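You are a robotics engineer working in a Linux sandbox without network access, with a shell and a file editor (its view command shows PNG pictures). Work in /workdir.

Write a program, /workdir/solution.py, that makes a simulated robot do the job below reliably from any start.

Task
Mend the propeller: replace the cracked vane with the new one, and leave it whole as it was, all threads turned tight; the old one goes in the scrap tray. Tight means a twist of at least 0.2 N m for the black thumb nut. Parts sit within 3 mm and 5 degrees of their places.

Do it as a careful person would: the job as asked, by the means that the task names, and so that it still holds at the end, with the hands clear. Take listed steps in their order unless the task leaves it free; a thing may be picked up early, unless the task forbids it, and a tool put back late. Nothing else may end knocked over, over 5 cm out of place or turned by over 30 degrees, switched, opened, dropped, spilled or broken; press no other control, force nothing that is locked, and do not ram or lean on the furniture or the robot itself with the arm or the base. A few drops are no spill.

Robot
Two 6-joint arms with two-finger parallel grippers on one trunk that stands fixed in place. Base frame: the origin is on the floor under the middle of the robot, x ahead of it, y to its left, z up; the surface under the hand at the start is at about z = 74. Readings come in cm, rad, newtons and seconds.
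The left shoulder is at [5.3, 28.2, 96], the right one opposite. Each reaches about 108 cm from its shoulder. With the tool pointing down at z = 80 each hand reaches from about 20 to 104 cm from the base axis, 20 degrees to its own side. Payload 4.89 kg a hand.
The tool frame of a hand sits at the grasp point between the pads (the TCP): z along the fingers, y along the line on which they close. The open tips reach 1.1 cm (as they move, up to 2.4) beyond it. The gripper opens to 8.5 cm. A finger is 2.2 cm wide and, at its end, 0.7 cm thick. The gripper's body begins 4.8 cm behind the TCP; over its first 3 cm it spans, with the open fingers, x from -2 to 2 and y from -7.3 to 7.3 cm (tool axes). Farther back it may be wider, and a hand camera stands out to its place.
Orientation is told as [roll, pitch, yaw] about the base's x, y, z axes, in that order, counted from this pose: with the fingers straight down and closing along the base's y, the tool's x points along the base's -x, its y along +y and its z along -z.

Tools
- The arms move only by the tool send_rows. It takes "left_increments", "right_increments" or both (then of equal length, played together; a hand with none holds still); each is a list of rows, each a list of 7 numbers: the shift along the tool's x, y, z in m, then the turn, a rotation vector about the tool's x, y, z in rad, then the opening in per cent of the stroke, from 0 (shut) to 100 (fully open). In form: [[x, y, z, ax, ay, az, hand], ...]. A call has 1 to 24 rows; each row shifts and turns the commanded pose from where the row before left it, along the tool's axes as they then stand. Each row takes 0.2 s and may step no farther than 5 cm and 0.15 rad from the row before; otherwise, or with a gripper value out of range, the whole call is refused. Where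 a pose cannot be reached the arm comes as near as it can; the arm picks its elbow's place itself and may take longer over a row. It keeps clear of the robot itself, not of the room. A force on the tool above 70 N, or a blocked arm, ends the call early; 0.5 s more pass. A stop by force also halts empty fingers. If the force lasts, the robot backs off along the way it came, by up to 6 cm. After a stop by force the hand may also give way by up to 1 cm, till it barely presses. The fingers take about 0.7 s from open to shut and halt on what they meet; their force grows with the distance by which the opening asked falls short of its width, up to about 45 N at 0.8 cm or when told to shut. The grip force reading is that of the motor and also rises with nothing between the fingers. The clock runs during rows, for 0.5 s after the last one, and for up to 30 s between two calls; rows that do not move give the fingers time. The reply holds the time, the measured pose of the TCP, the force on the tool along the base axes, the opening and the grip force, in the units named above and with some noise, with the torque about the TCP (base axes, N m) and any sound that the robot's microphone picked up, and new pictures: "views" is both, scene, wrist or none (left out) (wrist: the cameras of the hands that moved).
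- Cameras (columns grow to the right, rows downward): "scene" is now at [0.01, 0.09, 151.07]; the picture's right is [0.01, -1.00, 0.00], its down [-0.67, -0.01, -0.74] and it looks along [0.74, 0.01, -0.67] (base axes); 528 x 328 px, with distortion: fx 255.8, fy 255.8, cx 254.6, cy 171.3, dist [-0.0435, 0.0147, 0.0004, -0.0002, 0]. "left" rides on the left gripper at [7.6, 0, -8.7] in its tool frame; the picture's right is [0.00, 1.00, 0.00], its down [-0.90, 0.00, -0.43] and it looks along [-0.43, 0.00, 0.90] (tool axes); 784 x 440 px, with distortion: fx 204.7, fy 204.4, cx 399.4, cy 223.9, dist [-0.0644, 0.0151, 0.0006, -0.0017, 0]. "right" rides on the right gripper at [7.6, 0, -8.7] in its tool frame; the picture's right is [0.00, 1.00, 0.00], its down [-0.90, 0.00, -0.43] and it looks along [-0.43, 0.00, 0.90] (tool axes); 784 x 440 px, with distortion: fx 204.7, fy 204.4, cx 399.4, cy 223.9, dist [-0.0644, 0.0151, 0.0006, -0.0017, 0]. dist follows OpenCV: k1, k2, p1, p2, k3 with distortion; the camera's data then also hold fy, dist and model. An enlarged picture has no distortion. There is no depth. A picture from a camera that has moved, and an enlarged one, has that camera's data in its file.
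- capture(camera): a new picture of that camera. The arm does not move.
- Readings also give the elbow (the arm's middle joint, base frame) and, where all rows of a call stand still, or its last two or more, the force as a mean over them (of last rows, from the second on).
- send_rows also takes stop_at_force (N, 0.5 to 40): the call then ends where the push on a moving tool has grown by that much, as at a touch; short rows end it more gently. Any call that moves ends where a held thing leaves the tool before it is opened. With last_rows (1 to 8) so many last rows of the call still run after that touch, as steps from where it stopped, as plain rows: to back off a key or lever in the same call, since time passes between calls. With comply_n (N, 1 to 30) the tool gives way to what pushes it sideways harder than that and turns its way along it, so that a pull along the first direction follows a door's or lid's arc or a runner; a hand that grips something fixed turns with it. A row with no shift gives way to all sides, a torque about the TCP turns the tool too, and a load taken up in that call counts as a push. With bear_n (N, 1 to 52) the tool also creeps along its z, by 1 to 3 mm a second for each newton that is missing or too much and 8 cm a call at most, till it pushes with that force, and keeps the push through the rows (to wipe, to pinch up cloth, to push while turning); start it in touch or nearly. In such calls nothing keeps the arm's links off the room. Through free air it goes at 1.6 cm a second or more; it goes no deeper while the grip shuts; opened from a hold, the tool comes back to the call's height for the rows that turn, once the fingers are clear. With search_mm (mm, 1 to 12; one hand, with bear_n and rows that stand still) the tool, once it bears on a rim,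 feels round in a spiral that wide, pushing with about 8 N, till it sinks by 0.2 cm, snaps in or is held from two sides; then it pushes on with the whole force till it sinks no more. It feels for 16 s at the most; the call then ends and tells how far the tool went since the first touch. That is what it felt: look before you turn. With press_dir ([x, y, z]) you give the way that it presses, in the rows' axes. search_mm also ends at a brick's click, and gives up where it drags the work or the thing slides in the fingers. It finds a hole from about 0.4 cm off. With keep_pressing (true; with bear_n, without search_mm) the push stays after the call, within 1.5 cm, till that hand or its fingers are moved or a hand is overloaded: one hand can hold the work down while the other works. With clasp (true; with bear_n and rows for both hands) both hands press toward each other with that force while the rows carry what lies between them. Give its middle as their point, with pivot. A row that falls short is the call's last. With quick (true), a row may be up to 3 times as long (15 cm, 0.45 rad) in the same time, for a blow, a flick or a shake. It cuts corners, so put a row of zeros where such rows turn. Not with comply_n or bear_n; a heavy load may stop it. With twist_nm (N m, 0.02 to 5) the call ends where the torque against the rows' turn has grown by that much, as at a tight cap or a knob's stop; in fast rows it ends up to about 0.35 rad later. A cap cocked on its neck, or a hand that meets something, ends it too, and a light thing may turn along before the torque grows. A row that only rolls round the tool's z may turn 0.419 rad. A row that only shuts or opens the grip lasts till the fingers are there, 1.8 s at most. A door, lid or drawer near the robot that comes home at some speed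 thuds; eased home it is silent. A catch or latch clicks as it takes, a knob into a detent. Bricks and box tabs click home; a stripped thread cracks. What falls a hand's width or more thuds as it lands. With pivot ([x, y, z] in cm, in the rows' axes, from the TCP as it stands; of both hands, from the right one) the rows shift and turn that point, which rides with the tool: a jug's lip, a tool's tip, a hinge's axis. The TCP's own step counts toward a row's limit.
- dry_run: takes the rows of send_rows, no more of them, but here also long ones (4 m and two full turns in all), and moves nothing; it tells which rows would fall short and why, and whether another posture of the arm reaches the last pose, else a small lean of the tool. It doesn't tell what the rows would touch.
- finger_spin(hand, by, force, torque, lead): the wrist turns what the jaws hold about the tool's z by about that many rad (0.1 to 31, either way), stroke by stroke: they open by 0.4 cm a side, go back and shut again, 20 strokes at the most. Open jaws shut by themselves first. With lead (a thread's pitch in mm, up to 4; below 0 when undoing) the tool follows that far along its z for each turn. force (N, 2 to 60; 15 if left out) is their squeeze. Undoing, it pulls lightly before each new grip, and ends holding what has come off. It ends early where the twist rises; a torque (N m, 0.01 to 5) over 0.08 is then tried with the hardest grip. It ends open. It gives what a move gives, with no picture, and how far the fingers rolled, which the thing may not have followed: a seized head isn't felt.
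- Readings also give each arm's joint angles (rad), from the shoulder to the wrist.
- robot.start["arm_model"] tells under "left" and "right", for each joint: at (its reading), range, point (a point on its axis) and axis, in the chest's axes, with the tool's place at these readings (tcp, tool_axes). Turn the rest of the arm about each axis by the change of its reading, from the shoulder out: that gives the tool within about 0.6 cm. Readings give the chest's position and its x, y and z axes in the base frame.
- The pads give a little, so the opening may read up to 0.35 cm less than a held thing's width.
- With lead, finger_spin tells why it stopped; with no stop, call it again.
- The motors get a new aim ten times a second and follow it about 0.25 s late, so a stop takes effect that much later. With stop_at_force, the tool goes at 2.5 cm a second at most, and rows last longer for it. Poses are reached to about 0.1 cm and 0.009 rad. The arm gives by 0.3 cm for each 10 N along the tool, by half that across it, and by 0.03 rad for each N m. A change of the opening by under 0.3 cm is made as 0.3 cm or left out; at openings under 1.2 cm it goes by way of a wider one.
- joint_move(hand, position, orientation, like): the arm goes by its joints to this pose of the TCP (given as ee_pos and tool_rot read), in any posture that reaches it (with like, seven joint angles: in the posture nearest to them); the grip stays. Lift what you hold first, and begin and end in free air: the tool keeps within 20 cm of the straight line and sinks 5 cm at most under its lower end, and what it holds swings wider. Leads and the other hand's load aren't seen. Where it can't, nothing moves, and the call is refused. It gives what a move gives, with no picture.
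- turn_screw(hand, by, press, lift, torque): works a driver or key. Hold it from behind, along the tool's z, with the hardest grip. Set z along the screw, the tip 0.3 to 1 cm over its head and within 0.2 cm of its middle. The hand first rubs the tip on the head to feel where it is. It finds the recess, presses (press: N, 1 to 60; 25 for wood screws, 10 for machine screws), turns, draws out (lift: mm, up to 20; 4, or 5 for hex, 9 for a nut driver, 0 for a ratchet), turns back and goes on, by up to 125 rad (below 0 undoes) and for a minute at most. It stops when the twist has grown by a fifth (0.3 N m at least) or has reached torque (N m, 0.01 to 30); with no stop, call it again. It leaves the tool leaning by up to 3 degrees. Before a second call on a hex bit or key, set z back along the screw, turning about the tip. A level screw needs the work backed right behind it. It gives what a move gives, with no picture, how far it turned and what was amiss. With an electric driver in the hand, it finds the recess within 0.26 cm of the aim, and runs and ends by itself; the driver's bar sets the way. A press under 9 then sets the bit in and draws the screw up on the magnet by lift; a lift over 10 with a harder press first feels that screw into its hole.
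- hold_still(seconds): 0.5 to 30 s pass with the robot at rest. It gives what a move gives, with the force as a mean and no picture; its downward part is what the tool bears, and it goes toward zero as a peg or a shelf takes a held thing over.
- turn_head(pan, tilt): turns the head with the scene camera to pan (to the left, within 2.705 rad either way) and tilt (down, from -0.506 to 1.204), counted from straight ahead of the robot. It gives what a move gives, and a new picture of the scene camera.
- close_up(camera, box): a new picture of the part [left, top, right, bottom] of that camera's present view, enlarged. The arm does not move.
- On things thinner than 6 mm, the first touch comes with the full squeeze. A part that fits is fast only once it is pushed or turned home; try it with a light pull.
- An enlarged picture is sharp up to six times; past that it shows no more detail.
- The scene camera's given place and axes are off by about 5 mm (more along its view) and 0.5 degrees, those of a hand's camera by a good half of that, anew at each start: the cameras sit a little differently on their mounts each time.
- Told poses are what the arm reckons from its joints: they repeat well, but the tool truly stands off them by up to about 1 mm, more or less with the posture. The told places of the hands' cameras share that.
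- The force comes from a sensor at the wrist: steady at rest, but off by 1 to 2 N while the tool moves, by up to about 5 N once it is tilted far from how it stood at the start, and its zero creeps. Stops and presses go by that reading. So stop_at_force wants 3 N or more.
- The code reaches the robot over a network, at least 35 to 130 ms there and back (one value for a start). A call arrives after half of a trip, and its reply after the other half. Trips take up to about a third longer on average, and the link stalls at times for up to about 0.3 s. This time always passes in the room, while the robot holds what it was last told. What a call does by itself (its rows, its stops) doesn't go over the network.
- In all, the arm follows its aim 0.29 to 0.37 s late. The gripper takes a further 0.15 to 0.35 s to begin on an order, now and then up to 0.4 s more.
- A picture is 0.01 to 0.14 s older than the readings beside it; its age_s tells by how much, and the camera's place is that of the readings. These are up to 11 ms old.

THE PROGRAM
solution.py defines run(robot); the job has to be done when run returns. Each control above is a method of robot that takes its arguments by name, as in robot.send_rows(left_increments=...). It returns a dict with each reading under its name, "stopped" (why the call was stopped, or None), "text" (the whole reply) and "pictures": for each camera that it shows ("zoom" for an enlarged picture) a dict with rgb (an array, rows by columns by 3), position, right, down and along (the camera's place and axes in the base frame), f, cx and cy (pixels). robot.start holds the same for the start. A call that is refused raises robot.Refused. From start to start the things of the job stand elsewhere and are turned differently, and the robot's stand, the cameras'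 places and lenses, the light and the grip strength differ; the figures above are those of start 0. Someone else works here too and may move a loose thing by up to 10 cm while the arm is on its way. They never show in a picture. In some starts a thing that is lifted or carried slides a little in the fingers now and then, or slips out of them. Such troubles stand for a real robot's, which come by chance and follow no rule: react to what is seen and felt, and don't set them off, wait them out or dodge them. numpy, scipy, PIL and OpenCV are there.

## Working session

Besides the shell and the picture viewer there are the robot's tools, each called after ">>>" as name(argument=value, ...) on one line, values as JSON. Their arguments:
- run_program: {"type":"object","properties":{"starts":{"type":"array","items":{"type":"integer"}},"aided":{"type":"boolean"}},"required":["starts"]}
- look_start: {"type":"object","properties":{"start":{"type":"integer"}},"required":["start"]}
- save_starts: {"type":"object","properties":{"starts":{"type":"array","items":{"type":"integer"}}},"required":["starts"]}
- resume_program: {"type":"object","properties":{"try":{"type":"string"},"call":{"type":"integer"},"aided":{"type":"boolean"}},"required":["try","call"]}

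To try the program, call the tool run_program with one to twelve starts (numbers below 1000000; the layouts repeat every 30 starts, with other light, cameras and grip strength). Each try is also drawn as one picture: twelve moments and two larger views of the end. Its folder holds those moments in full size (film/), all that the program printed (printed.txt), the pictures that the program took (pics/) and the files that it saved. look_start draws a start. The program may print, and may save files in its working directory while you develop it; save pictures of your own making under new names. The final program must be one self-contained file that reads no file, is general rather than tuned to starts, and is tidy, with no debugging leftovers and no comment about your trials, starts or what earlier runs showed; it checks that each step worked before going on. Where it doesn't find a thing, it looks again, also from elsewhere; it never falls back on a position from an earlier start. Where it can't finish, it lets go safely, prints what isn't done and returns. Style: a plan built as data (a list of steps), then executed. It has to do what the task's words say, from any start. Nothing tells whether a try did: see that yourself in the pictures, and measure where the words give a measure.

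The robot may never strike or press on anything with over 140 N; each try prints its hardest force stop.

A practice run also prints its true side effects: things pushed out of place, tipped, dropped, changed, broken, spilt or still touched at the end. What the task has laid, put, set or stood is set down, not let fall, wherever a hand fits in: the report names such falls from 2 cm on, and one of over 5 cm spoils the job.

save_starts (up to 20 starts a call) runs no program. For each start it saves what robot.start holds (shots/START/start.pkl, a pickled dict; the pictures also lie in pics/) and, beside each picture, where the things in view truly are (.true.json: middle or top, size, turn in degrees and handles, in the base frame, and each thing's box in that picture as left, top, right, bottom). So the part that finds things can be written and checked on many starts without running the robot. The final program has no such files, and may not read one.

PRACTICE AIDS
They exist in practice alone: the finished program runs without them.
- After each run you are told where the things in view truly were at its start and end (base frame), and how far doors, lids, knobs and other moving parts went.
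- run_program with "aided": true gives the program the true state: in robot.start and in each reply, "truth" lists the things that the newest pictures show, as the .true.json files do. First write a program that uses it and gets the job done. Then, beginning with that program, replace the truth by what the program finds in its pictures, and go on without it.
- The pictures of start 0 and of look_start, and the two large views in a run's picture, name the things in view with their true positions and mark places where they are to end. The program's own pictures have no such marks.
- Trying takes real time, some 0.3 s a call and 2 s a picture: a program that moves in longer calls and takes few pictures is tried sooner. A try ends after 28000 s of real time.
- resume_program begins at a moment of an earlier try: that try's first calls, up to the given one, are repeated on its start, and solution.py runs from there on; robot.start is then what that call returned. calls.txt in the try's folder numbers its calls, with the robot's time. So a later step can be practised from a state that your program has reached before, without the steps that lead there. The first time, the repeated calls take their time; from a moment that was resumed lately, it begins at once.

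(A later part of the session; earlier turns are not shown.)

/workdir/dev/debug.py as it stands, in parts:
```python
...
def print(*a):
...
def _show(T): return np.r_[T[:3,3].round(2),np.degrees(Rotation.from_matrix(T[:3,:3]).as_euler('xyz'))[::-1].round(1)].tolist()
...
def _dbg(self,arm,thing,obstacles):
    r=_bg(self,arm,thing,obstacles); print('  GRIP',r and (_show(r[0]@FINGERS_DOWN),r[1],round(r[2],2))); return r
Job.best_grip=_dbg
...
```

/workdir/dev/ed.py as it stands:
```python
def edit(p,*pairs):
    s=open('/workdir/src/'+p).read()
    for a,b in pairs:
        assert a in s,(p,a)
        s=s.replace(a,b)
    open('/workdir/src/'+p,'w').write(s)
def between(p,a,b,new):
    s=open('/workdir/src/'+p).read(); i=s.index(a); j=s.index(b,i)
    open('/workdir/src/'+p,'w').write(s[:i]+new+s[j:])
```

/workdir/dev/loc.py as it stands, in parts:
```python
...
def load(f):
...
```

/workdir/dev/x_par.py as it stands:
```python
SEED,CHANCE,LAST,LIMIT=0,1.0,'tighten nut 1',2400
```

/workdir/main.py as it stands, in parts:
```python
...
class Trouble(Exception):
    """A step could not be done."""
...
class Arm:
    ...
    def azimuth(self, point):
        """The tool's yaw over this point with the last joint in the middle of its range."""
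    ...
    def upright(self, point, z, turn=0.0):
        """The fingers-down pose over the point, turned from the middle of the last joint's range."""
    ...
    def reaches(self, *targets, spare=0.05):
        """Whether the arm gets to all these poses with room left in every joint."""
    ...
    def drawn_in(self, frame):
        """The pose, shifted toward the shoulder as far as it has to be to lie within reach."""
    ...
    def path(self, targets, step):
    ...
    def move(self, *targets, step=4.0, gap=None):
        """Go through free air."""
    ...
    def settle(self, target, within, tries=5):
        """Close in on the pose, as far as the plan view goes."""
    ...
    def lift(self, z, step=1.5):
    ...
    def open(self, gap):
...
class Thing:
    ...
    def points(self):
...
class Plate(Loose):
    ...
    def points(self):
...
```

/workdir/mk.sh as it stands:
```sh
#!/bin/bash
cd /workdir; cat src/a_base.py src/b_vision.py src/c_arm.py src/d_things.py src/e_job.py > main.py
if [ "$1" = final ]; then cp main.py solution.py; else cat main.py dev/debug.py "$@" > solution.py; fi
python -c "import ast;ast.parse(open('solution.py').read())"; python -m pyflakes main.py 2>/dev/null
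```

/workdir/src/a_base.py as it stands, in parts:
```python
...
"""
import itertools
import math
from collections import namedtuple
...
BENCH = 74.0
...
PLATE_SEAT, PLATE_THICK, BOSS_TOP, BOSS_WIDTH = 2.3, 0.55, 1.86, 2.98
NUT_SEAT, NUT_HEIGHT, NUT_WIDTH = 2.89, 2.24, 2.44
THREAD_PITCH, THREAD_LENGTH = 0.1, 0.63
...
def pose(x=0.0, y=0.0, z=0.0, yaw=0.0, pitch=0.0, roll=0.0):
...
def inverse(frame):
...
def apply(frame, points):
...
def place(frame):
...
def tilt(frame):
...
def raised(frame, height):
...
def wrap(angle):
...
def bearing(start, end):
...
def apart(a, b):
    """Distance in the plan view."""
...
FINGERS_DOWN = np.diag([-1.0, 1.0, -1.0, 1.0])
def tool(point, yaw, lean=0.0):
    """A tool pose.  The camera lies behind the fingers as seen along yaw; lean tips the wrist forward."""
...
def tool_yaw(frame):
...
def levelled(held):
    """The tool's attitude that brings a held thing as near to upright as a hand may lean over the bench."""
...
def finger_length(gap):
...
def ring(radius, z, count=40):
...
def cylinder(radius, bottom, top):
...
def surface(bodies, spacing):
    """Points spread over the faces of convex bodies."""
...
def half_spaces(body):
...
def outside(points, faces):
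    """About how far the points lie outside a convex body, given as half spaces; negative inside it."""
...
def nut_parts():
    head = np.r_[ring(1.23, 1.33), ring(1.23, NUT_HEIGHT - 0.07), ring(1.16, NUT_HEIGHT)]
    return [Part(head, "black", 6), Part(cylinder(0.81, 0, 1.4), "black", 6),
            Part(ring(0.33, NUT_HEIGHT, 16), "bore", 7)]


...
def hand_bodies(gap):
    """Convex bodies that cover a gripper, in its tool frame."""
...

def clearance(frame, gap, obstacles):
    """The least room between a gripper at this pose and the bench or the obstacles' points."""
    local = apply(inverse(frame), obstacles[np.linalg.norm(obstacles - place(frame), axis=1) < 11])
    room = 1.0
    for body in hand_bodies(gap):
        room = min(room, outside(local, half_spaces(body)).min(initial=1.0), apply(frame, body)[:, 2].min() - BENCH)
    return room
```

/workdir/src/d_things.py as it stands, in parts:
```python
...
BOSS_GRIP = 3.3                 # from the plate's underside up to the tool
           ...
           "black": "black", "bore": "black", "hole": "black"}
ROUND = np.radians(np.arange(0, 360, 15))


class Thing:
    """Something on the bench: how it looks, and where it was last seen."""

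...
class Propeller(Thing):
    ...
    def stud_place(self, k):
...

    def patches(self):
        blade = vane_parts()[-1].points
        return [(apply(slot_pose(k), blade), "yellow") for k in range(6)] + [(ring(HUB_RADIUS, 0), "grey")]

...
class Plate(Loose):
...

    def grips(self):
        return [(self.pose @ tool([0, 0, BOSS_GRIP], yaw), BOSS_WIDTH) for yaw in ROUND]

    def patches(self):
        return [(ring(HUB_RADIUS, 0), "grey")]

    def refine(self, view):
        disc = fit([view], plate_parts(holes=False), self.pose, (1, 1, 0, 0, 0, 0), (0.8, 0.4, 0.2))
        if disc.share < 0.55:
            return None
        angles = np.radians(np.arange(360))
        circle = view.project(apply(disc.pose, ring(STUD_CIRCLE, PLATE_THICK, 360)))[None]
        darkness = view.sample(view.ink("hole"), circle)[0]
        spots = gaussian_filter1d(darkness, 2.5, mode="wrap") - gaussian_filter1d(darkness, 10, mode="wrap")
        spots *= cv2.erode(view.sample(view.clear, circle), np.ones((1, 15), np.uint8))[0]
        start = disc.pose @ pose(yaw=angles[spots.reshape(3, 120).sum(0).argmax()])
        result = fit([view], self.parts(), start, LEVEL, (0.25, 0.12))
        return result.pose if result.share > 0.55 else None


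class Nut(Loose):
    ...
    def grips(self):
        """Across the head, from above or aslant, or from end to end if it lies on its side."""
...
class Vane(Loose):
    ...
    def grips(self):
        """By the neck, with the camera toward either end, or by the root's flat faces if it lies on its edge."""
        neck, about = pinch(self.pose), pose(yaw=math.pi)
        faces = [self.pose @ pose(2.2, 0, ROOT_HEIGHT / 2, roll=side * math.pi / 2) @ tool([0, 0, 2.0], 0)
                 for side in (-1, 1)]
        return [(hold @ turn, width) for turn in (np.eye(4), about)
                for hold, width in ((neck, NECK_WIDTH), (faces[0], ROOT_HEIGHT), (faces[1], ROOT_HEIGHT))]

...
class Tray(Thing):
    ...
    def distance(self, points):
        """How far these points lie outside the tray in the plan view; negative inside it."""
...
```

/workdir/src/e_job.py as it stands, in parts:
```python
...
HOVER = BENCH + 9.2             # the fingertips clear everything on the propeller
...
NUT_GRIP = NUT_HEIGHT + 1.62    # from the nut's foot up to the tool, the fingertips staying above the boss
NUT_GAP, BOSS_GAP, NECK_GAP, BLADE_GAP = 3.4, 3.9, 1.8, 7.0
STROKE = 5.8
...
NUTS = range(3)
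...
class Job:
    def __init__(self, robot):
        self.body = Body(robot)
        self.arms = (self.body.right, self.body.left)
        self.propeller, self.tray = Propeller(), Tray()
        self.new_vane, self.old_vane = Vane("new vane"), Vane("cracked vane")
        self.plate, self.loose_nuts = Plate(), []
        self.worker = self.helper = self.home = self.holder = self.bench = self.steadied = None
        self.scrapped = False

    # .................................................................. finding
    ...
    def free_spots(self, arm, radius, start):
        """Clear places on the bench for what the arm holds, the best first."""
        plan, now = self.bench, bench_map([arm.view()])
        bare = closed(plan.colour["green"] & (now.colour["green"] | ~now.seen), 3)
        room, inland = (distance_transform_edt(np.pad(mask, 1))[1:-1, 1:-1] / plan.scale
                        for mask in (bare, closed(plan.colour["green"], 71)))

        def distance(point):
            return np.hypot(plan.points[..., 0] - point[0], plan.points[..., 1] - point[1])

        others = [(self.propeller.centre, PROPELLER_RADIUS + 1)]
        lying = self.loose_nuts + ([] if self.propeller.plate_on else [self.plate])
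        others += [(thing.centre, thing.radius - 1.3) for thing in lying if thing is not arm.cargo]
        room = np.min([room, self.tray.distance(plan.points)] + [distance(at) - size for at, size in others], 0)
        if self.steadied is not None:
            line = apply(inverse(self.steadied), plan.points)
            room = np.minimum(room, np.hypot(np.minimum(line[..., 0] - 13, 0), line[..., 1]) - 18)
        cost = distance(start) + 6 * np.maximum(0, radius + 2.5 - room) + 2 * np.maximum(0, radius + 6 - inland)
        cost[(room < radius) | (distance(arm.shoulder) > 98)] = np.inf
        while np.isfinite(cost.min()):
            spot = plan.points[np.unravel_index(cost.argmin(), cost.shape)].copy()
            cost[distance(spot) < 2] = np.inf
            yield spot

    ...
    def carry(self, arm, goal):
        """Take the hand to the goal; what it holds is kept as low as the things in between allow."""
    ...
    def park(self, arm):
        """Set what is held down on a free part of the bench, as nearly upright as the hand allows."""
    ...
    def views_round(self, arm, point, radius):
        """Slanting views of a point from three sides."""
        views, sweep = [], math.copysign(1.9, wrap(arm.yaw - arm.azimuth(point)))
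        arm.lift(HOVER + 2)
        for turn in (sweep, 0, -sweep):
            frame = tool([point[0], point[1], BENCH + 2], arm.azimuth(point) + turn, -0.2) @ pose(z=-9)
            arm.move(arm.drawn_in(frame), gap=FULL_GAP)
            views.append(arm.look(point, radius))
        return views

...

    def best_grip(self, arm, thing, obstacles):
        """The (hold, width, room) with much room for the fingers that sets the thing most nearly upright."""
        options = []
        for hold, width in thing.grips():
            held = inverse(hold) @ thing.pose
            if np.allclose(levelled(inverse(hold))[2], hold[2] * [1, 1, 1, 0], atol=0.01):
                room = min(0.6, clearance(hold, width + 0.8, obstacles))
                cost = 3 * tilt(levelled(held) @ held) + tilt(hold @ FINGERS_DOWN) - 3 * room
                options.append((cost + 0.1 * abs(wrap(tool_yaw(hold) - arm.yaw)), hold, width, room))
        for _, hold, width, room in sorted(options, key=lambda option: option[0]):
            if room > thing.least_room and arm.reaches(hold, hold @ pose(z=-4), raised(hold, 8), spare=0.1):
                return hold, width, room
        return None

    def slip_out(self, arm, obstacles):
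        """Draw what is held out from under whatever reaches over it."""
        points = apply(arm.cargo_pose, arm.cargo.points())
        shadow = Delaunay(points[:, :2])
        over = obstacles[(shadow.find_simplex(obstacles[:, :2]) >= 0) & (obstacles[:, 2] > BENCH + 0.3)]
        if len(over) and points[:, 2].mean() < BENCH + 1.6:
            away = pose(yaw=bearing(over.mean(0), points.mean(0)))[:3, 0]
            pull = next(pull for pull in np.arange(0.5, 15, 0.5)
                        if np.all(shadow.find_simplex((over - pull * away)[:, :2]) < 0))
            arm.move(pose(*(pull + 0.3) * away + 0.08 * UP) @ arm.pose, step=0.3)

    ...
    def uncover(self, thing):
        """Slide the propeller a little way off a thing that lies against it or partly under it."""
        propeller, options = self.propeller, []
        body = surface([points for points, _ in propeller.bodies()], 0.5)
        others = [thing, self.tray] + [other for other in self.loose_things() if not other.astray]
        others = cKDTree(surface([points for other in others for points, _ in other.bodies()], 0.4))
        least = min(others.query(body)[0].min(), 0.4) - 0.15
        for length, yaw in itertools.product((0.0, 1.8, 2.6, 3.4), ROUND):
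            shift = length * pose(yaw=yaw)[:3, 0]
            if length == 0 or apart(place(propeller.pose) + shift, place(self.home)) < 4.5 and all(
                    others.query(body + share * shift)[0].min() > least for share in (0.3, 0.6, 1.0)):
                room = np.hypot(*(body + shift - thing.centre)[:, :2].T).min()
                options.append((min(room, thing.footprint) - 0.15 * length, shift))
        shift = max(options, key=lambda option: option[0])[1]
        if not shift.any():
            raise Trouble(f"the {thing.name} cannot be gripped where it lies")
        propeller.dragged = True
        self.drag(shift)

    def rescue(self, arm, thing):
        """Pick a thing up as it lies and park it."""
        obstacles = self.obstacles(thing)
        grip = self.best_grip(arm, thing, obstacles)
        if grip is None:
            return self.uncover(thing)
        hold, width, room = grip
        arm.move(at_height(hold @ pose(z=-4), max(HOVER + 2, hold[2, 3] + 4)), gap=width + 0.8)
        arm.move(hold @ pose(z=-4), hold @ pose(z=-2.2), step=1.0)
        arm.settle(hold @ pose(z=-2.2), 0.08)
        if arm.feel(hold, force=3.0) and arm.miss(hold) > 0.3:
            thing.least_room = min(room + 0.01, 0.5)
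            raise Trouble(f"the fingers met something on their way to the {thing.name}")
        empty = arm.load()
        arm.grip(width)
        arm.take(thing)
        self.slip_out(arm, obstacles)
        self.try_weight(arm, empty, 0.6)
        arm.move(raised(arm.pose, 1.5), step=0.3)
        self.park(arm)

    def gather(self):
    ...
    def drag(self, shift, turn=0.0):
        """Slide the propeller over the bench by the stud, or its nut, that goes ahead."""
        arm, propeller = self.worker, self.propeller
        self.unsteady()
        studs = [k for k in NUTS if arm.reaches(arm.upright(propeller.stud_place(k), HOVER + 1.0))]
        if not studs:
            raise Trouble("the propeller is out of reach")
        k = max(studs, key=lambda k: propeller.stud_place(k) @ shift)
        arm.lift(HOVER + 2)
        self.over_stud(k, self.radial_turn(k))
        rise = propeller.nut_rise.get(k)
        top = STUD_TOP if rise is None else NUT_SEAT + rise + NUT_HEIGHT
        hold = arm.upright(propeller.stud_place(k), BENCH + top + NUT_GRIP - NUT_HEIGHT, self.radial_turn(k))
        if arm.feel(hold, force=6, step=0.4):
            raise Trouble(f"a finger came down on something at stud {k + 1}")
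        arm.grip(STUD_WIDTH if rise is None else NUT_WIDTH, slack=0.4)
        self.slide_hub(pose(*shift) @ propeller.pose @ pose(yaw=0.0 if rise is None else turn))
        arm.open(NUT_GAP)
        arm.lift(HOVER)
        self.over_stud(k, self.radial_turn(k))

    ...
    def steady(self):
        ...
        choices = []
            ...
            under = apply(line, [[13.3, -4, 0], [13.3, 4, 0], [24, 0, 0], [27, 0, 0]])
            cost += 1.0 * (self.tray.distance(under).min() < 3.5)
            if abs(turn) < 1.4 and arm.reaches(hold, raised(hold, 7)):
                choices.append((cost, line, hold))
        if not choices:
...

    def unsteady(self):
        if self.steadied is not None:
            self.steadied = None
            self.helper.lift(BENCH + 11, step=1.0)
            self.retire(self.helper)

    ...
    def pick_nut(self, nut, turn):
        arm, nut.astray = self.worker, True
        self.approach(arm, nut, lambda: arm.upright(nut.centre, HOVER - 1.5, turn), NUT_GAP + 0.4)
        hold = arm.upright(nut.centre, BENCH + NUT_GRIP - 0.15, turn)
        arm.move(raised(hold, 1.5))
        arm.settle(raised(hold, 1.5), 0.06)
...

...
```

```bash
cd /workdir; cat > /tmp/e.py <<'E'
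exec(open('dev/ed.py').read())
between('d_things.py','''    def grips(self):
        """Across the head''','''    def patches(self):
        return [(ring(1.2''','''    def grips(self):
        """Across whichever end is up, or, if it lies on its side, across the head or from end to end."""
        axis = self.pose[:3, 2]
        along, leans = bearing((0, 0), axis), (-0.5, -0.25, 0, 0.3, 0.6)
        if axis[2] < -0.8:
            ways = [(0.75, NUT_FOOT, yaw, 0.0, (0.0,)) for yaw in ROUND]
        elif axis[2] > 0.96:
            ways = [(1.8, NUT_WIDTH, yaw, 0.0, (0.6, 0.25)) for yaw in ROUND]
        else:
            ways = [(1.8, NUT_WIDTH, along + turn, askew, (0.6, 0.3))
                    for turn in (0, math.pi) for askew in (0, -0.3, 0.3)]
            ways += [(NUT_HEIGHT / 2, NUT_HEIGHT, along + turn, askew, (0.6, 0.2, -0.2))
                     for turn in (-math.pi / 2, math.pi / 2) for askew in (0, -0.25, 0.25) if abs(axis[2]) < 0.4]
        return [Grip(tool(apply(self.pose, [0, 0, level]), yaw + askew, lean)
                     @ pose(x=aside, z=depth - finger_length(width)),
                     width, 3 * abs(askew) + abs(aside) + 2 * (depths[0] - depth))
                for level, width, yaw, askew, depths in ways
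                for lean, depth, aside in itertools.product(leans, depths, (0, -0.65, 0.65))]

''')
edit('d_things.py',
('''ROUND = np.radians(np.arange(0, 360, 15))
''','''ROUND = np.radians(np.arange(0, 360, 15))

# A tool pose, the width between the shut fingers there, and how much worse it is than the best of its kind.
Grip = namedtuple("Grip", "hold width drawback", defaults=[0.0])
'''),
('''[(self.pose @ tool([0, 0, BOSS_GRIP], yaw), BOSS_WIDTH) for yaw in ROUND]''','''[Grip(self.pose @ tool([0, 0, BOSS_GRIP], yaw), BOSS_WIDTH) for yaw in ROUND]'''),
('''        return [(hold @ turn, width) for turn''','''        return [Grip(hold @ turn, width) for turn'''))
edit('a_base.py',
('NUT_SEAT, NUT_HEIGHT, NUT_WIDTH = 2.89, 2.24, 2.44','NUT_SEAT, NUT_HEIGHT, NUT_WIDTH, NUT_FOOT = 2.89, 2.24, 2.44, 1.62'),
('cylinder(0.81, 0, 1.4)','cylinder(NUT_FOOT / 2, 0, 1.4)'),
('import itertools\n','import functools\nimport itertools\n'),
('''def clearance(frame, gap, obstacles):''','''@functools.lru_cache
def hand_solids(gap):
    return [(body, half_spaces(body)) for body in hand_bodies(gap)]


def clearance(frame, gap, obstacles):'''),
('''    for body in hand_bodies(gap):
        room = min(room, outside(local, half_spaces(body)).min(initial=1.0),''','''    for body, faces in hand_solids(gap):
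        room = min(room, outside(local, faces).min(initial=1.0),'''))
between('e_job.py','    def best_grip(self, arm, thing, obstacles):','    def slip_out(','''    def best_grip(self, arm, thing, obstacles):
        """The (grip, room) with much room for the fingers that sets the thing most nearly upright."""
        options, obstacles = [], obstacles[np.linalg.norm(obstacles - thing.centre, axis=1) < thing.radius + 9]
        for grip in thing.grips():
            hold, held = grip.hold, inverse(grip.hold) @ thing.pose
            if np.allclose(levelled(inverse(hold))[2], hold[2] * [1, 1, 1, 0], atol=0.01):
                room = min(0.6, clearance(hold, grip.width + FINGER_PLAY, obstacles))
                cost = 3 * tilt(levelled(held) @ held) + tilt(hold @ FINGERS_DOWN) - 3 * room + grip.drawback
                options.append((cost + 0.1 * abs(wrap(tool_yaw(hold) - arm.yaw)), grip, room))
        for _, grip, room in sorted(options, key=lambda option: option[0]):
            if room > thing.least_room and arm.reaches(grip.hold, grip.hold @ pose(z=-4), raised(grip.hold, 8)):
                return grip, room
        return None, 0.0

''')
edit('e_job.py',
('''        grip = self.best_grip(arm, thing, obstacles)
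        if grip is None:
            return self.uncover(thing)
        hold, width, room = grip
''','''        grip, room = self.best_grip(arm, thing, obstacles)
        if grip is None:
            return self.uncover(thing)
        hold, width = grip.hold, grip.width
'''),
('gap=width + 0.8)','gap=width + FINGER_PLAY)'),
('''        arm.settle(hold @ pose(z=-2.2), 0.08)
''','''        arm.settle(hold @ pose(z=-2.2), 0.08)
        empty = arm.load()
'''),
('''        empty = arm.load()
        arm.grip(width)
''','''        arm.grip(width)
'''),
('NUT_GAP, BOSS_GAP, NECK_GAP, BLADE_GAP = 3.4, 3.9, 1.8, 7.0','NUT_GAP, BOSS_GAP, NECK_GAP, BLADE_GAP, FINGER_PLAY = 3.4, 3.9, 1.8, 7.0, 0.8'),
# helper's zone
('''        if self.steadied is not None:
            line = apply(inverse(self.steadied), plan.points)
            room = np.minimum(room, np.hypot(np.minimum(line[..., 0] - 13, 0), line[..., 1]) - 18)
''','''        room = np.minimum(room, self.off_helper(plan.points))
'''),
('''    def unsteady(self):
        if self.steadied is not None:
            self.steadied = None
            self.helper.lift(BENCH + 11, step=1.0)
''','''    def off_helper(self, points):
        """How far these places lie outside the room that the helping arm takes up while it holds a blade."""
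        if self.steadied is None:
            return math.inf
        line = apply(inverse(self.steadied), points)
        return np.hypot(np.minimum(line[..., 0] - 13, 0), line[..., 1]) - 18

    def unsteady(self):
        if self.steadied is not None:
            worker, hub = self.worker, self.propeller.centre
            if self.off_helper(place(worker.pose)) < 0 and apart(place(worker.pose), hub) > 8:
                self.carry(worker, worker.drawn_in(worker.upright(hub, HOVER + 1)))
            self.helper.lift(BENCH + 11, step=1.0)
            self.steadied = None
'''),
('''        arm, nut.astray = self.worker, True
''','''        arm, nut.astray = self.worker, True
        if self.off_helper(nut.centre) < 1:
            self.unsteady()
'''),
('''            cost += 1.0 * (self.tray.distance(under).min() < 3.5)
''','''            cost += 1.0 * (self.tray.distance(under).min() < 3.5)
            cost += 0.5 * any(apart(nut.centre, point) < 4 for nut in self.loose_nuts for point in under)
'''),
('''        studs = [k for k in NUTS if arm.reaches(arm.upright(propeller.stud_place(k), HOVER + 1.0))]
''','''        studs = [k for k in NUTS if arm.reaches(*(arm.upright(propeller.stud_place(k) + way, HOVER + 1.0)
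                                                  for way in (0, shift)))]
'''),
('''            shift = length * pose(yaw=yaw)[:3, 0]
            if length == 0 or apart(place(propeller.pose) + shift, place(self.home)) < 4.5 and all(
                    others.query(body + share * shift)[0].min() > least for share in (0.3, 0.6, 1.0)):
''','''            shift = length * pose(yaw=yaw)[:3, 0]
            goal = propeller.centre + shift
            if length == 0 or (apart(goal, place(self.home)) < 4.5 and apart(goal, self.worker.shoulder) < 91
                               and min(others.query(body + share * shift)[0].min() for share in (0.3, 0.6, 1)) > least):
'''))
s=open('dev/debug.py').read()
s=s.replace("r and (_show(r[0]@FINGERS_DOWN),r[1],round(r[2],2))","r[0] and (_show(r[0].hold@FINGERS_DOWN),r[0].width,round(r[0].drawback,2),round(float(r[1]),2))")
open('dev/debug.py','w').write(s)
E
python /tmp/e.py; ./mk.sh
cat > dev/t11.py <<'E'
exec(open('/workdir/dev/loc.py').read())
import os
class R: pass
def job_for(f):
    r=R(); r.start=pickle.load(open(os.path.dirname(f)+'/state00.pkl','rb'))['start']; j=Job(r)
    w=pickle.load(open(os.path.dirname(f)+'/state05.pkl','rb'))['worker']; j.worker=getattr(j.body,w); return j
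def show(T): return np.r_[T[:3,3].round(2),np.degrees(Rotation.from_matrix(T[:3,:3]).as_euler('xyz'))[::-1].round(1)].tolist()
if __name__=='__main__':
  for f in '11/loc280 11/loc306 19/loc322 12/loc322 12/loc089 14/loc169 16/loc168 21/loc645 21/loc085 19/loc087'.split():
    f='runs/026_start'+f+'.pkl'; d=load(f); th=d['thing']; th.pose=d['after']; j=job_for(f); t0=time.time()
    ob=surface([p for p,_ in d['known'] if apart(p.mean(0),th.centre)<26],0.25)
    g,room=j.best_grip(j.worker,th,ob)
    if g is None:
        th.least_room=-9; rooms=[clearance(x.hold,x.width+.8,ob) for x in th.grips()]; print(f[9:],'NONE; best room %.2f'%max(rooms)); continue
    held=inverse(g.hold)@th.pose
    print(f[9:],show(g.hold@FINGERS_DOWN),g.width,round(g.drawback,2),'room %.2f'%room,'tilt %.0f->%.0f'%(np.degrees(tilt(th.pose)),np.degrees(tilt(levelled(held)@held))),'%.1fs'%(time.time()-t0))
E
python dev/t11.py
```

```text
start11/loc280.pkl [77.79, 8.4, 80.02, -135.4, 0.0, 0.0] 2.44 1.55 room 0.60 tilt 91->40 3.8s
start11/loc306.pkl [79.59, 6.31, 79.82, -144.3, -14.3, 0.0] 2.44 1.55 room 0.45 tilt 91->26 3.3s
start19/loc322.pkl [78.03, 26.42, 76.94, -49.1, 0.0, 0.0] 2.24 1.4 room 0.41 tilt 73->33 3.5s
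start12/loc322.pkl [80.53, 14.67, 77.66, -105.0, -28.6, 0.0] 1.62 0.0 room 0.60 tilt 179->102 2.8s
start12/loc089.pkl NONE; best room 0.03
start14/loc169.pkl [72.8, 4.99, 77.7, 105.0, -28.6, 0.0] 1.62 0.0 room 0.60 tilt 179->101 2.3s
start16/loc168.pkl [70.56, 16.84, 77.67, 0.0, -28.6, 0.0] 1.62 0.0 room 0.60 tilt 180->102 1.6s
start21/loc645.pkl NONE; best room -0.16
start21/loc085.pkl [84.71, -25.3, 77.69, -75.0, 0.0, 0.0] 2.44 0.65 room 0.30 tilt 0->0 6.2s
start19/loc087.pkl NONE; best room 0.35
```

```bash
cd /workdir; cat > /tmp/e.py <<'E'
exec(open('dev/ed.py').read())
between('e_job.py','    def best_grip(self, arm, thing, obstacles):','    def slip_out(','''    def best_grip(self, arm, thing, obstacles):
        """The (grip, room) with much room for the fingers that sets the thing most nearly upright."""
        options, obstacles = [], obstacles[np.linalg.norm(obstacles - thing.centre, axis=1) < thing.radius + 9]
        for grip in thing.grips():
            hold, held = grip.hold, inverse(grip.hold) @ thing.pose
            if np.allclose(levelled(inverse(hold))[2], hold[2] * [1, 1, 1, 0], atol=0.01):
                room = min(0.6, clearance(hold, grip.width + FINGER_PLAY, obstacles))
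                cost = 3 * tilt(levelled(held) @ held) + tilt(hold @ FINGERS_DOWN) + grip.drawback - 3 * room
                cost += 0.1 * abs(wrap(tool_yaw(hold) - arm.yaw)) + 50 * np.clip(thing.least_room - room, 0, None) ** 0.5
                cost += 4 * sum(np.allclose(hold, tried, atol=0.4) for tried in self.vain_holds)
                options.append((cost, grip, room))
        for _, grip, room in sorted(options, key=lambda option: option[0]):
            if room > thing.least_room - 0.4 and arm.reaches(grip.hold, grip.hold @ pose(z=-4), raised(grip.hold, 8)):
                return grip, room
        return None, -math.inf

''')
edit('e_job.py',
('''        if grip is None:
            return self.uncover(thing)
        hold, width = grip.hold, grip.width
''','''        if room < thing.least_room and self.uncover(thing):
            return
        if grip is None:
            raise Trouble(f"the {thing.name} cannot be gripped where it lies")
        hold, width = grip.hold, grip.width
        self.vain_holds.append(hold)
'''),
('''            thing.least_room = min(room + 0.01, 0.5)
''',''),
('''        arm.move(raised(arm.pose, 1.5), step=0.3)
        self.park(arm)
''','''        self.vain_holds.clear()
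        arm.move(raised(arm.pose, 1.5), step=0.3)
        self.park(arm)
'''),
('''partly under it."""
        propeller, options = self.propeller, []
''','''partly under it; tell whether it was."""
        propeller, options = self.propeller, []
        if apply(thing.pose, thing.points())[:, 2].min() > BENCH + 1.0:
            return False
'''),
('''        if not shift.any():
            raise Trouble(f"the {thing.name} cannot be gripped where it lies")
        propeller.dragged = True
        self.drag(shift)
''','''        if shift.any():
            propeller.dragged = True
            self.drag(shift)
        return shift.any()
'''),
('''        self.scrapped = False
''','''        self.scrapped, self.rounds, self.vain_holds = False, 0, []
'''),
('''        views, sweep = [], math.copysign(1.9, wrap(arm.yaw - arm.azimuth(point)))
''','''        views, sweep = [], math.copysign((1.9, 1.6, 2.3)[self.rounds % 3], wrap(arm.yaw - arm.azimuth(point)))
        self.rounds += 1
'''),
('''        """Slanting views of a point from three sides."""''','''        """Slanting views of a point from three sides, not the same ones each time."""'''))
E
python /tmp/e.py; ./mk.sh; python dev/t11.py; echo "SEED,CHANCE,LAST,LIMIT=0,1.0,'tighten nut 1',2700" > dev/x_par.py; ./mk.sh dev/x_par.py dev/inject.py
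```

```text
start11/loc280.pkl [77.79, 8.4, 80.02, -135.4, 0.0, 0.0] 2.44 1.55 room 0.60 tilt 91->40 3.7s
start11/loc306.pkl [79.59, 6.31, 79.82, -144.3, -14.3, 0.0] 2.44 1.55 room 0.45 tilt 91->26 4.7s
start19/loc322.pkl [78.03, 26.42, 76.94, -49.1, 0.0, 0.0] 2.24 1.4 room 0.41 tilt 73->33 4.3s
start12/loc322.pkl [80.53, 14.67, 77.66, -105.0, -28.6, 0.0] 1.62 0.0 room 0.60 tilt 179->102 3.2s
start12/loc089.pkl [90.9, 9.99, 77.06, 146.4, 0.0, 0.0] 2.24 1.4 room 0.03 tilt 90->45 4.0s
start14/loc169.pkl [72.8, 4.99, 77.7, 105.0, -28.6, 0.0] 1.62 0.0 room 0.60 tilt 179->101 2.7s
start16/loc168.pkl [70.56, 16.84, 77.67, 0.0, -28.6, 0.0] 1.62 0.0 room 0.60 tilt 180->102 1.5s
start21/loc645.pkl [84.91, -25.74, 77.23, 59.6, -14.3, -0.0] 2.44 1.25 room -0.16 tilt 73->9 4.2s
start21/loc085.pkl [84.71, -25.3, 77.69, -75.0, 0.0, 0.0] 2.44 0.65 room 0.30 tilt 0->0 6.0s
start19/loc087.pkl [91.66, -0.72, 77.57, 113.7, 17.2, -0.0] 2.44 2.15 room 0.04 tilt 72->37 1.3s
```

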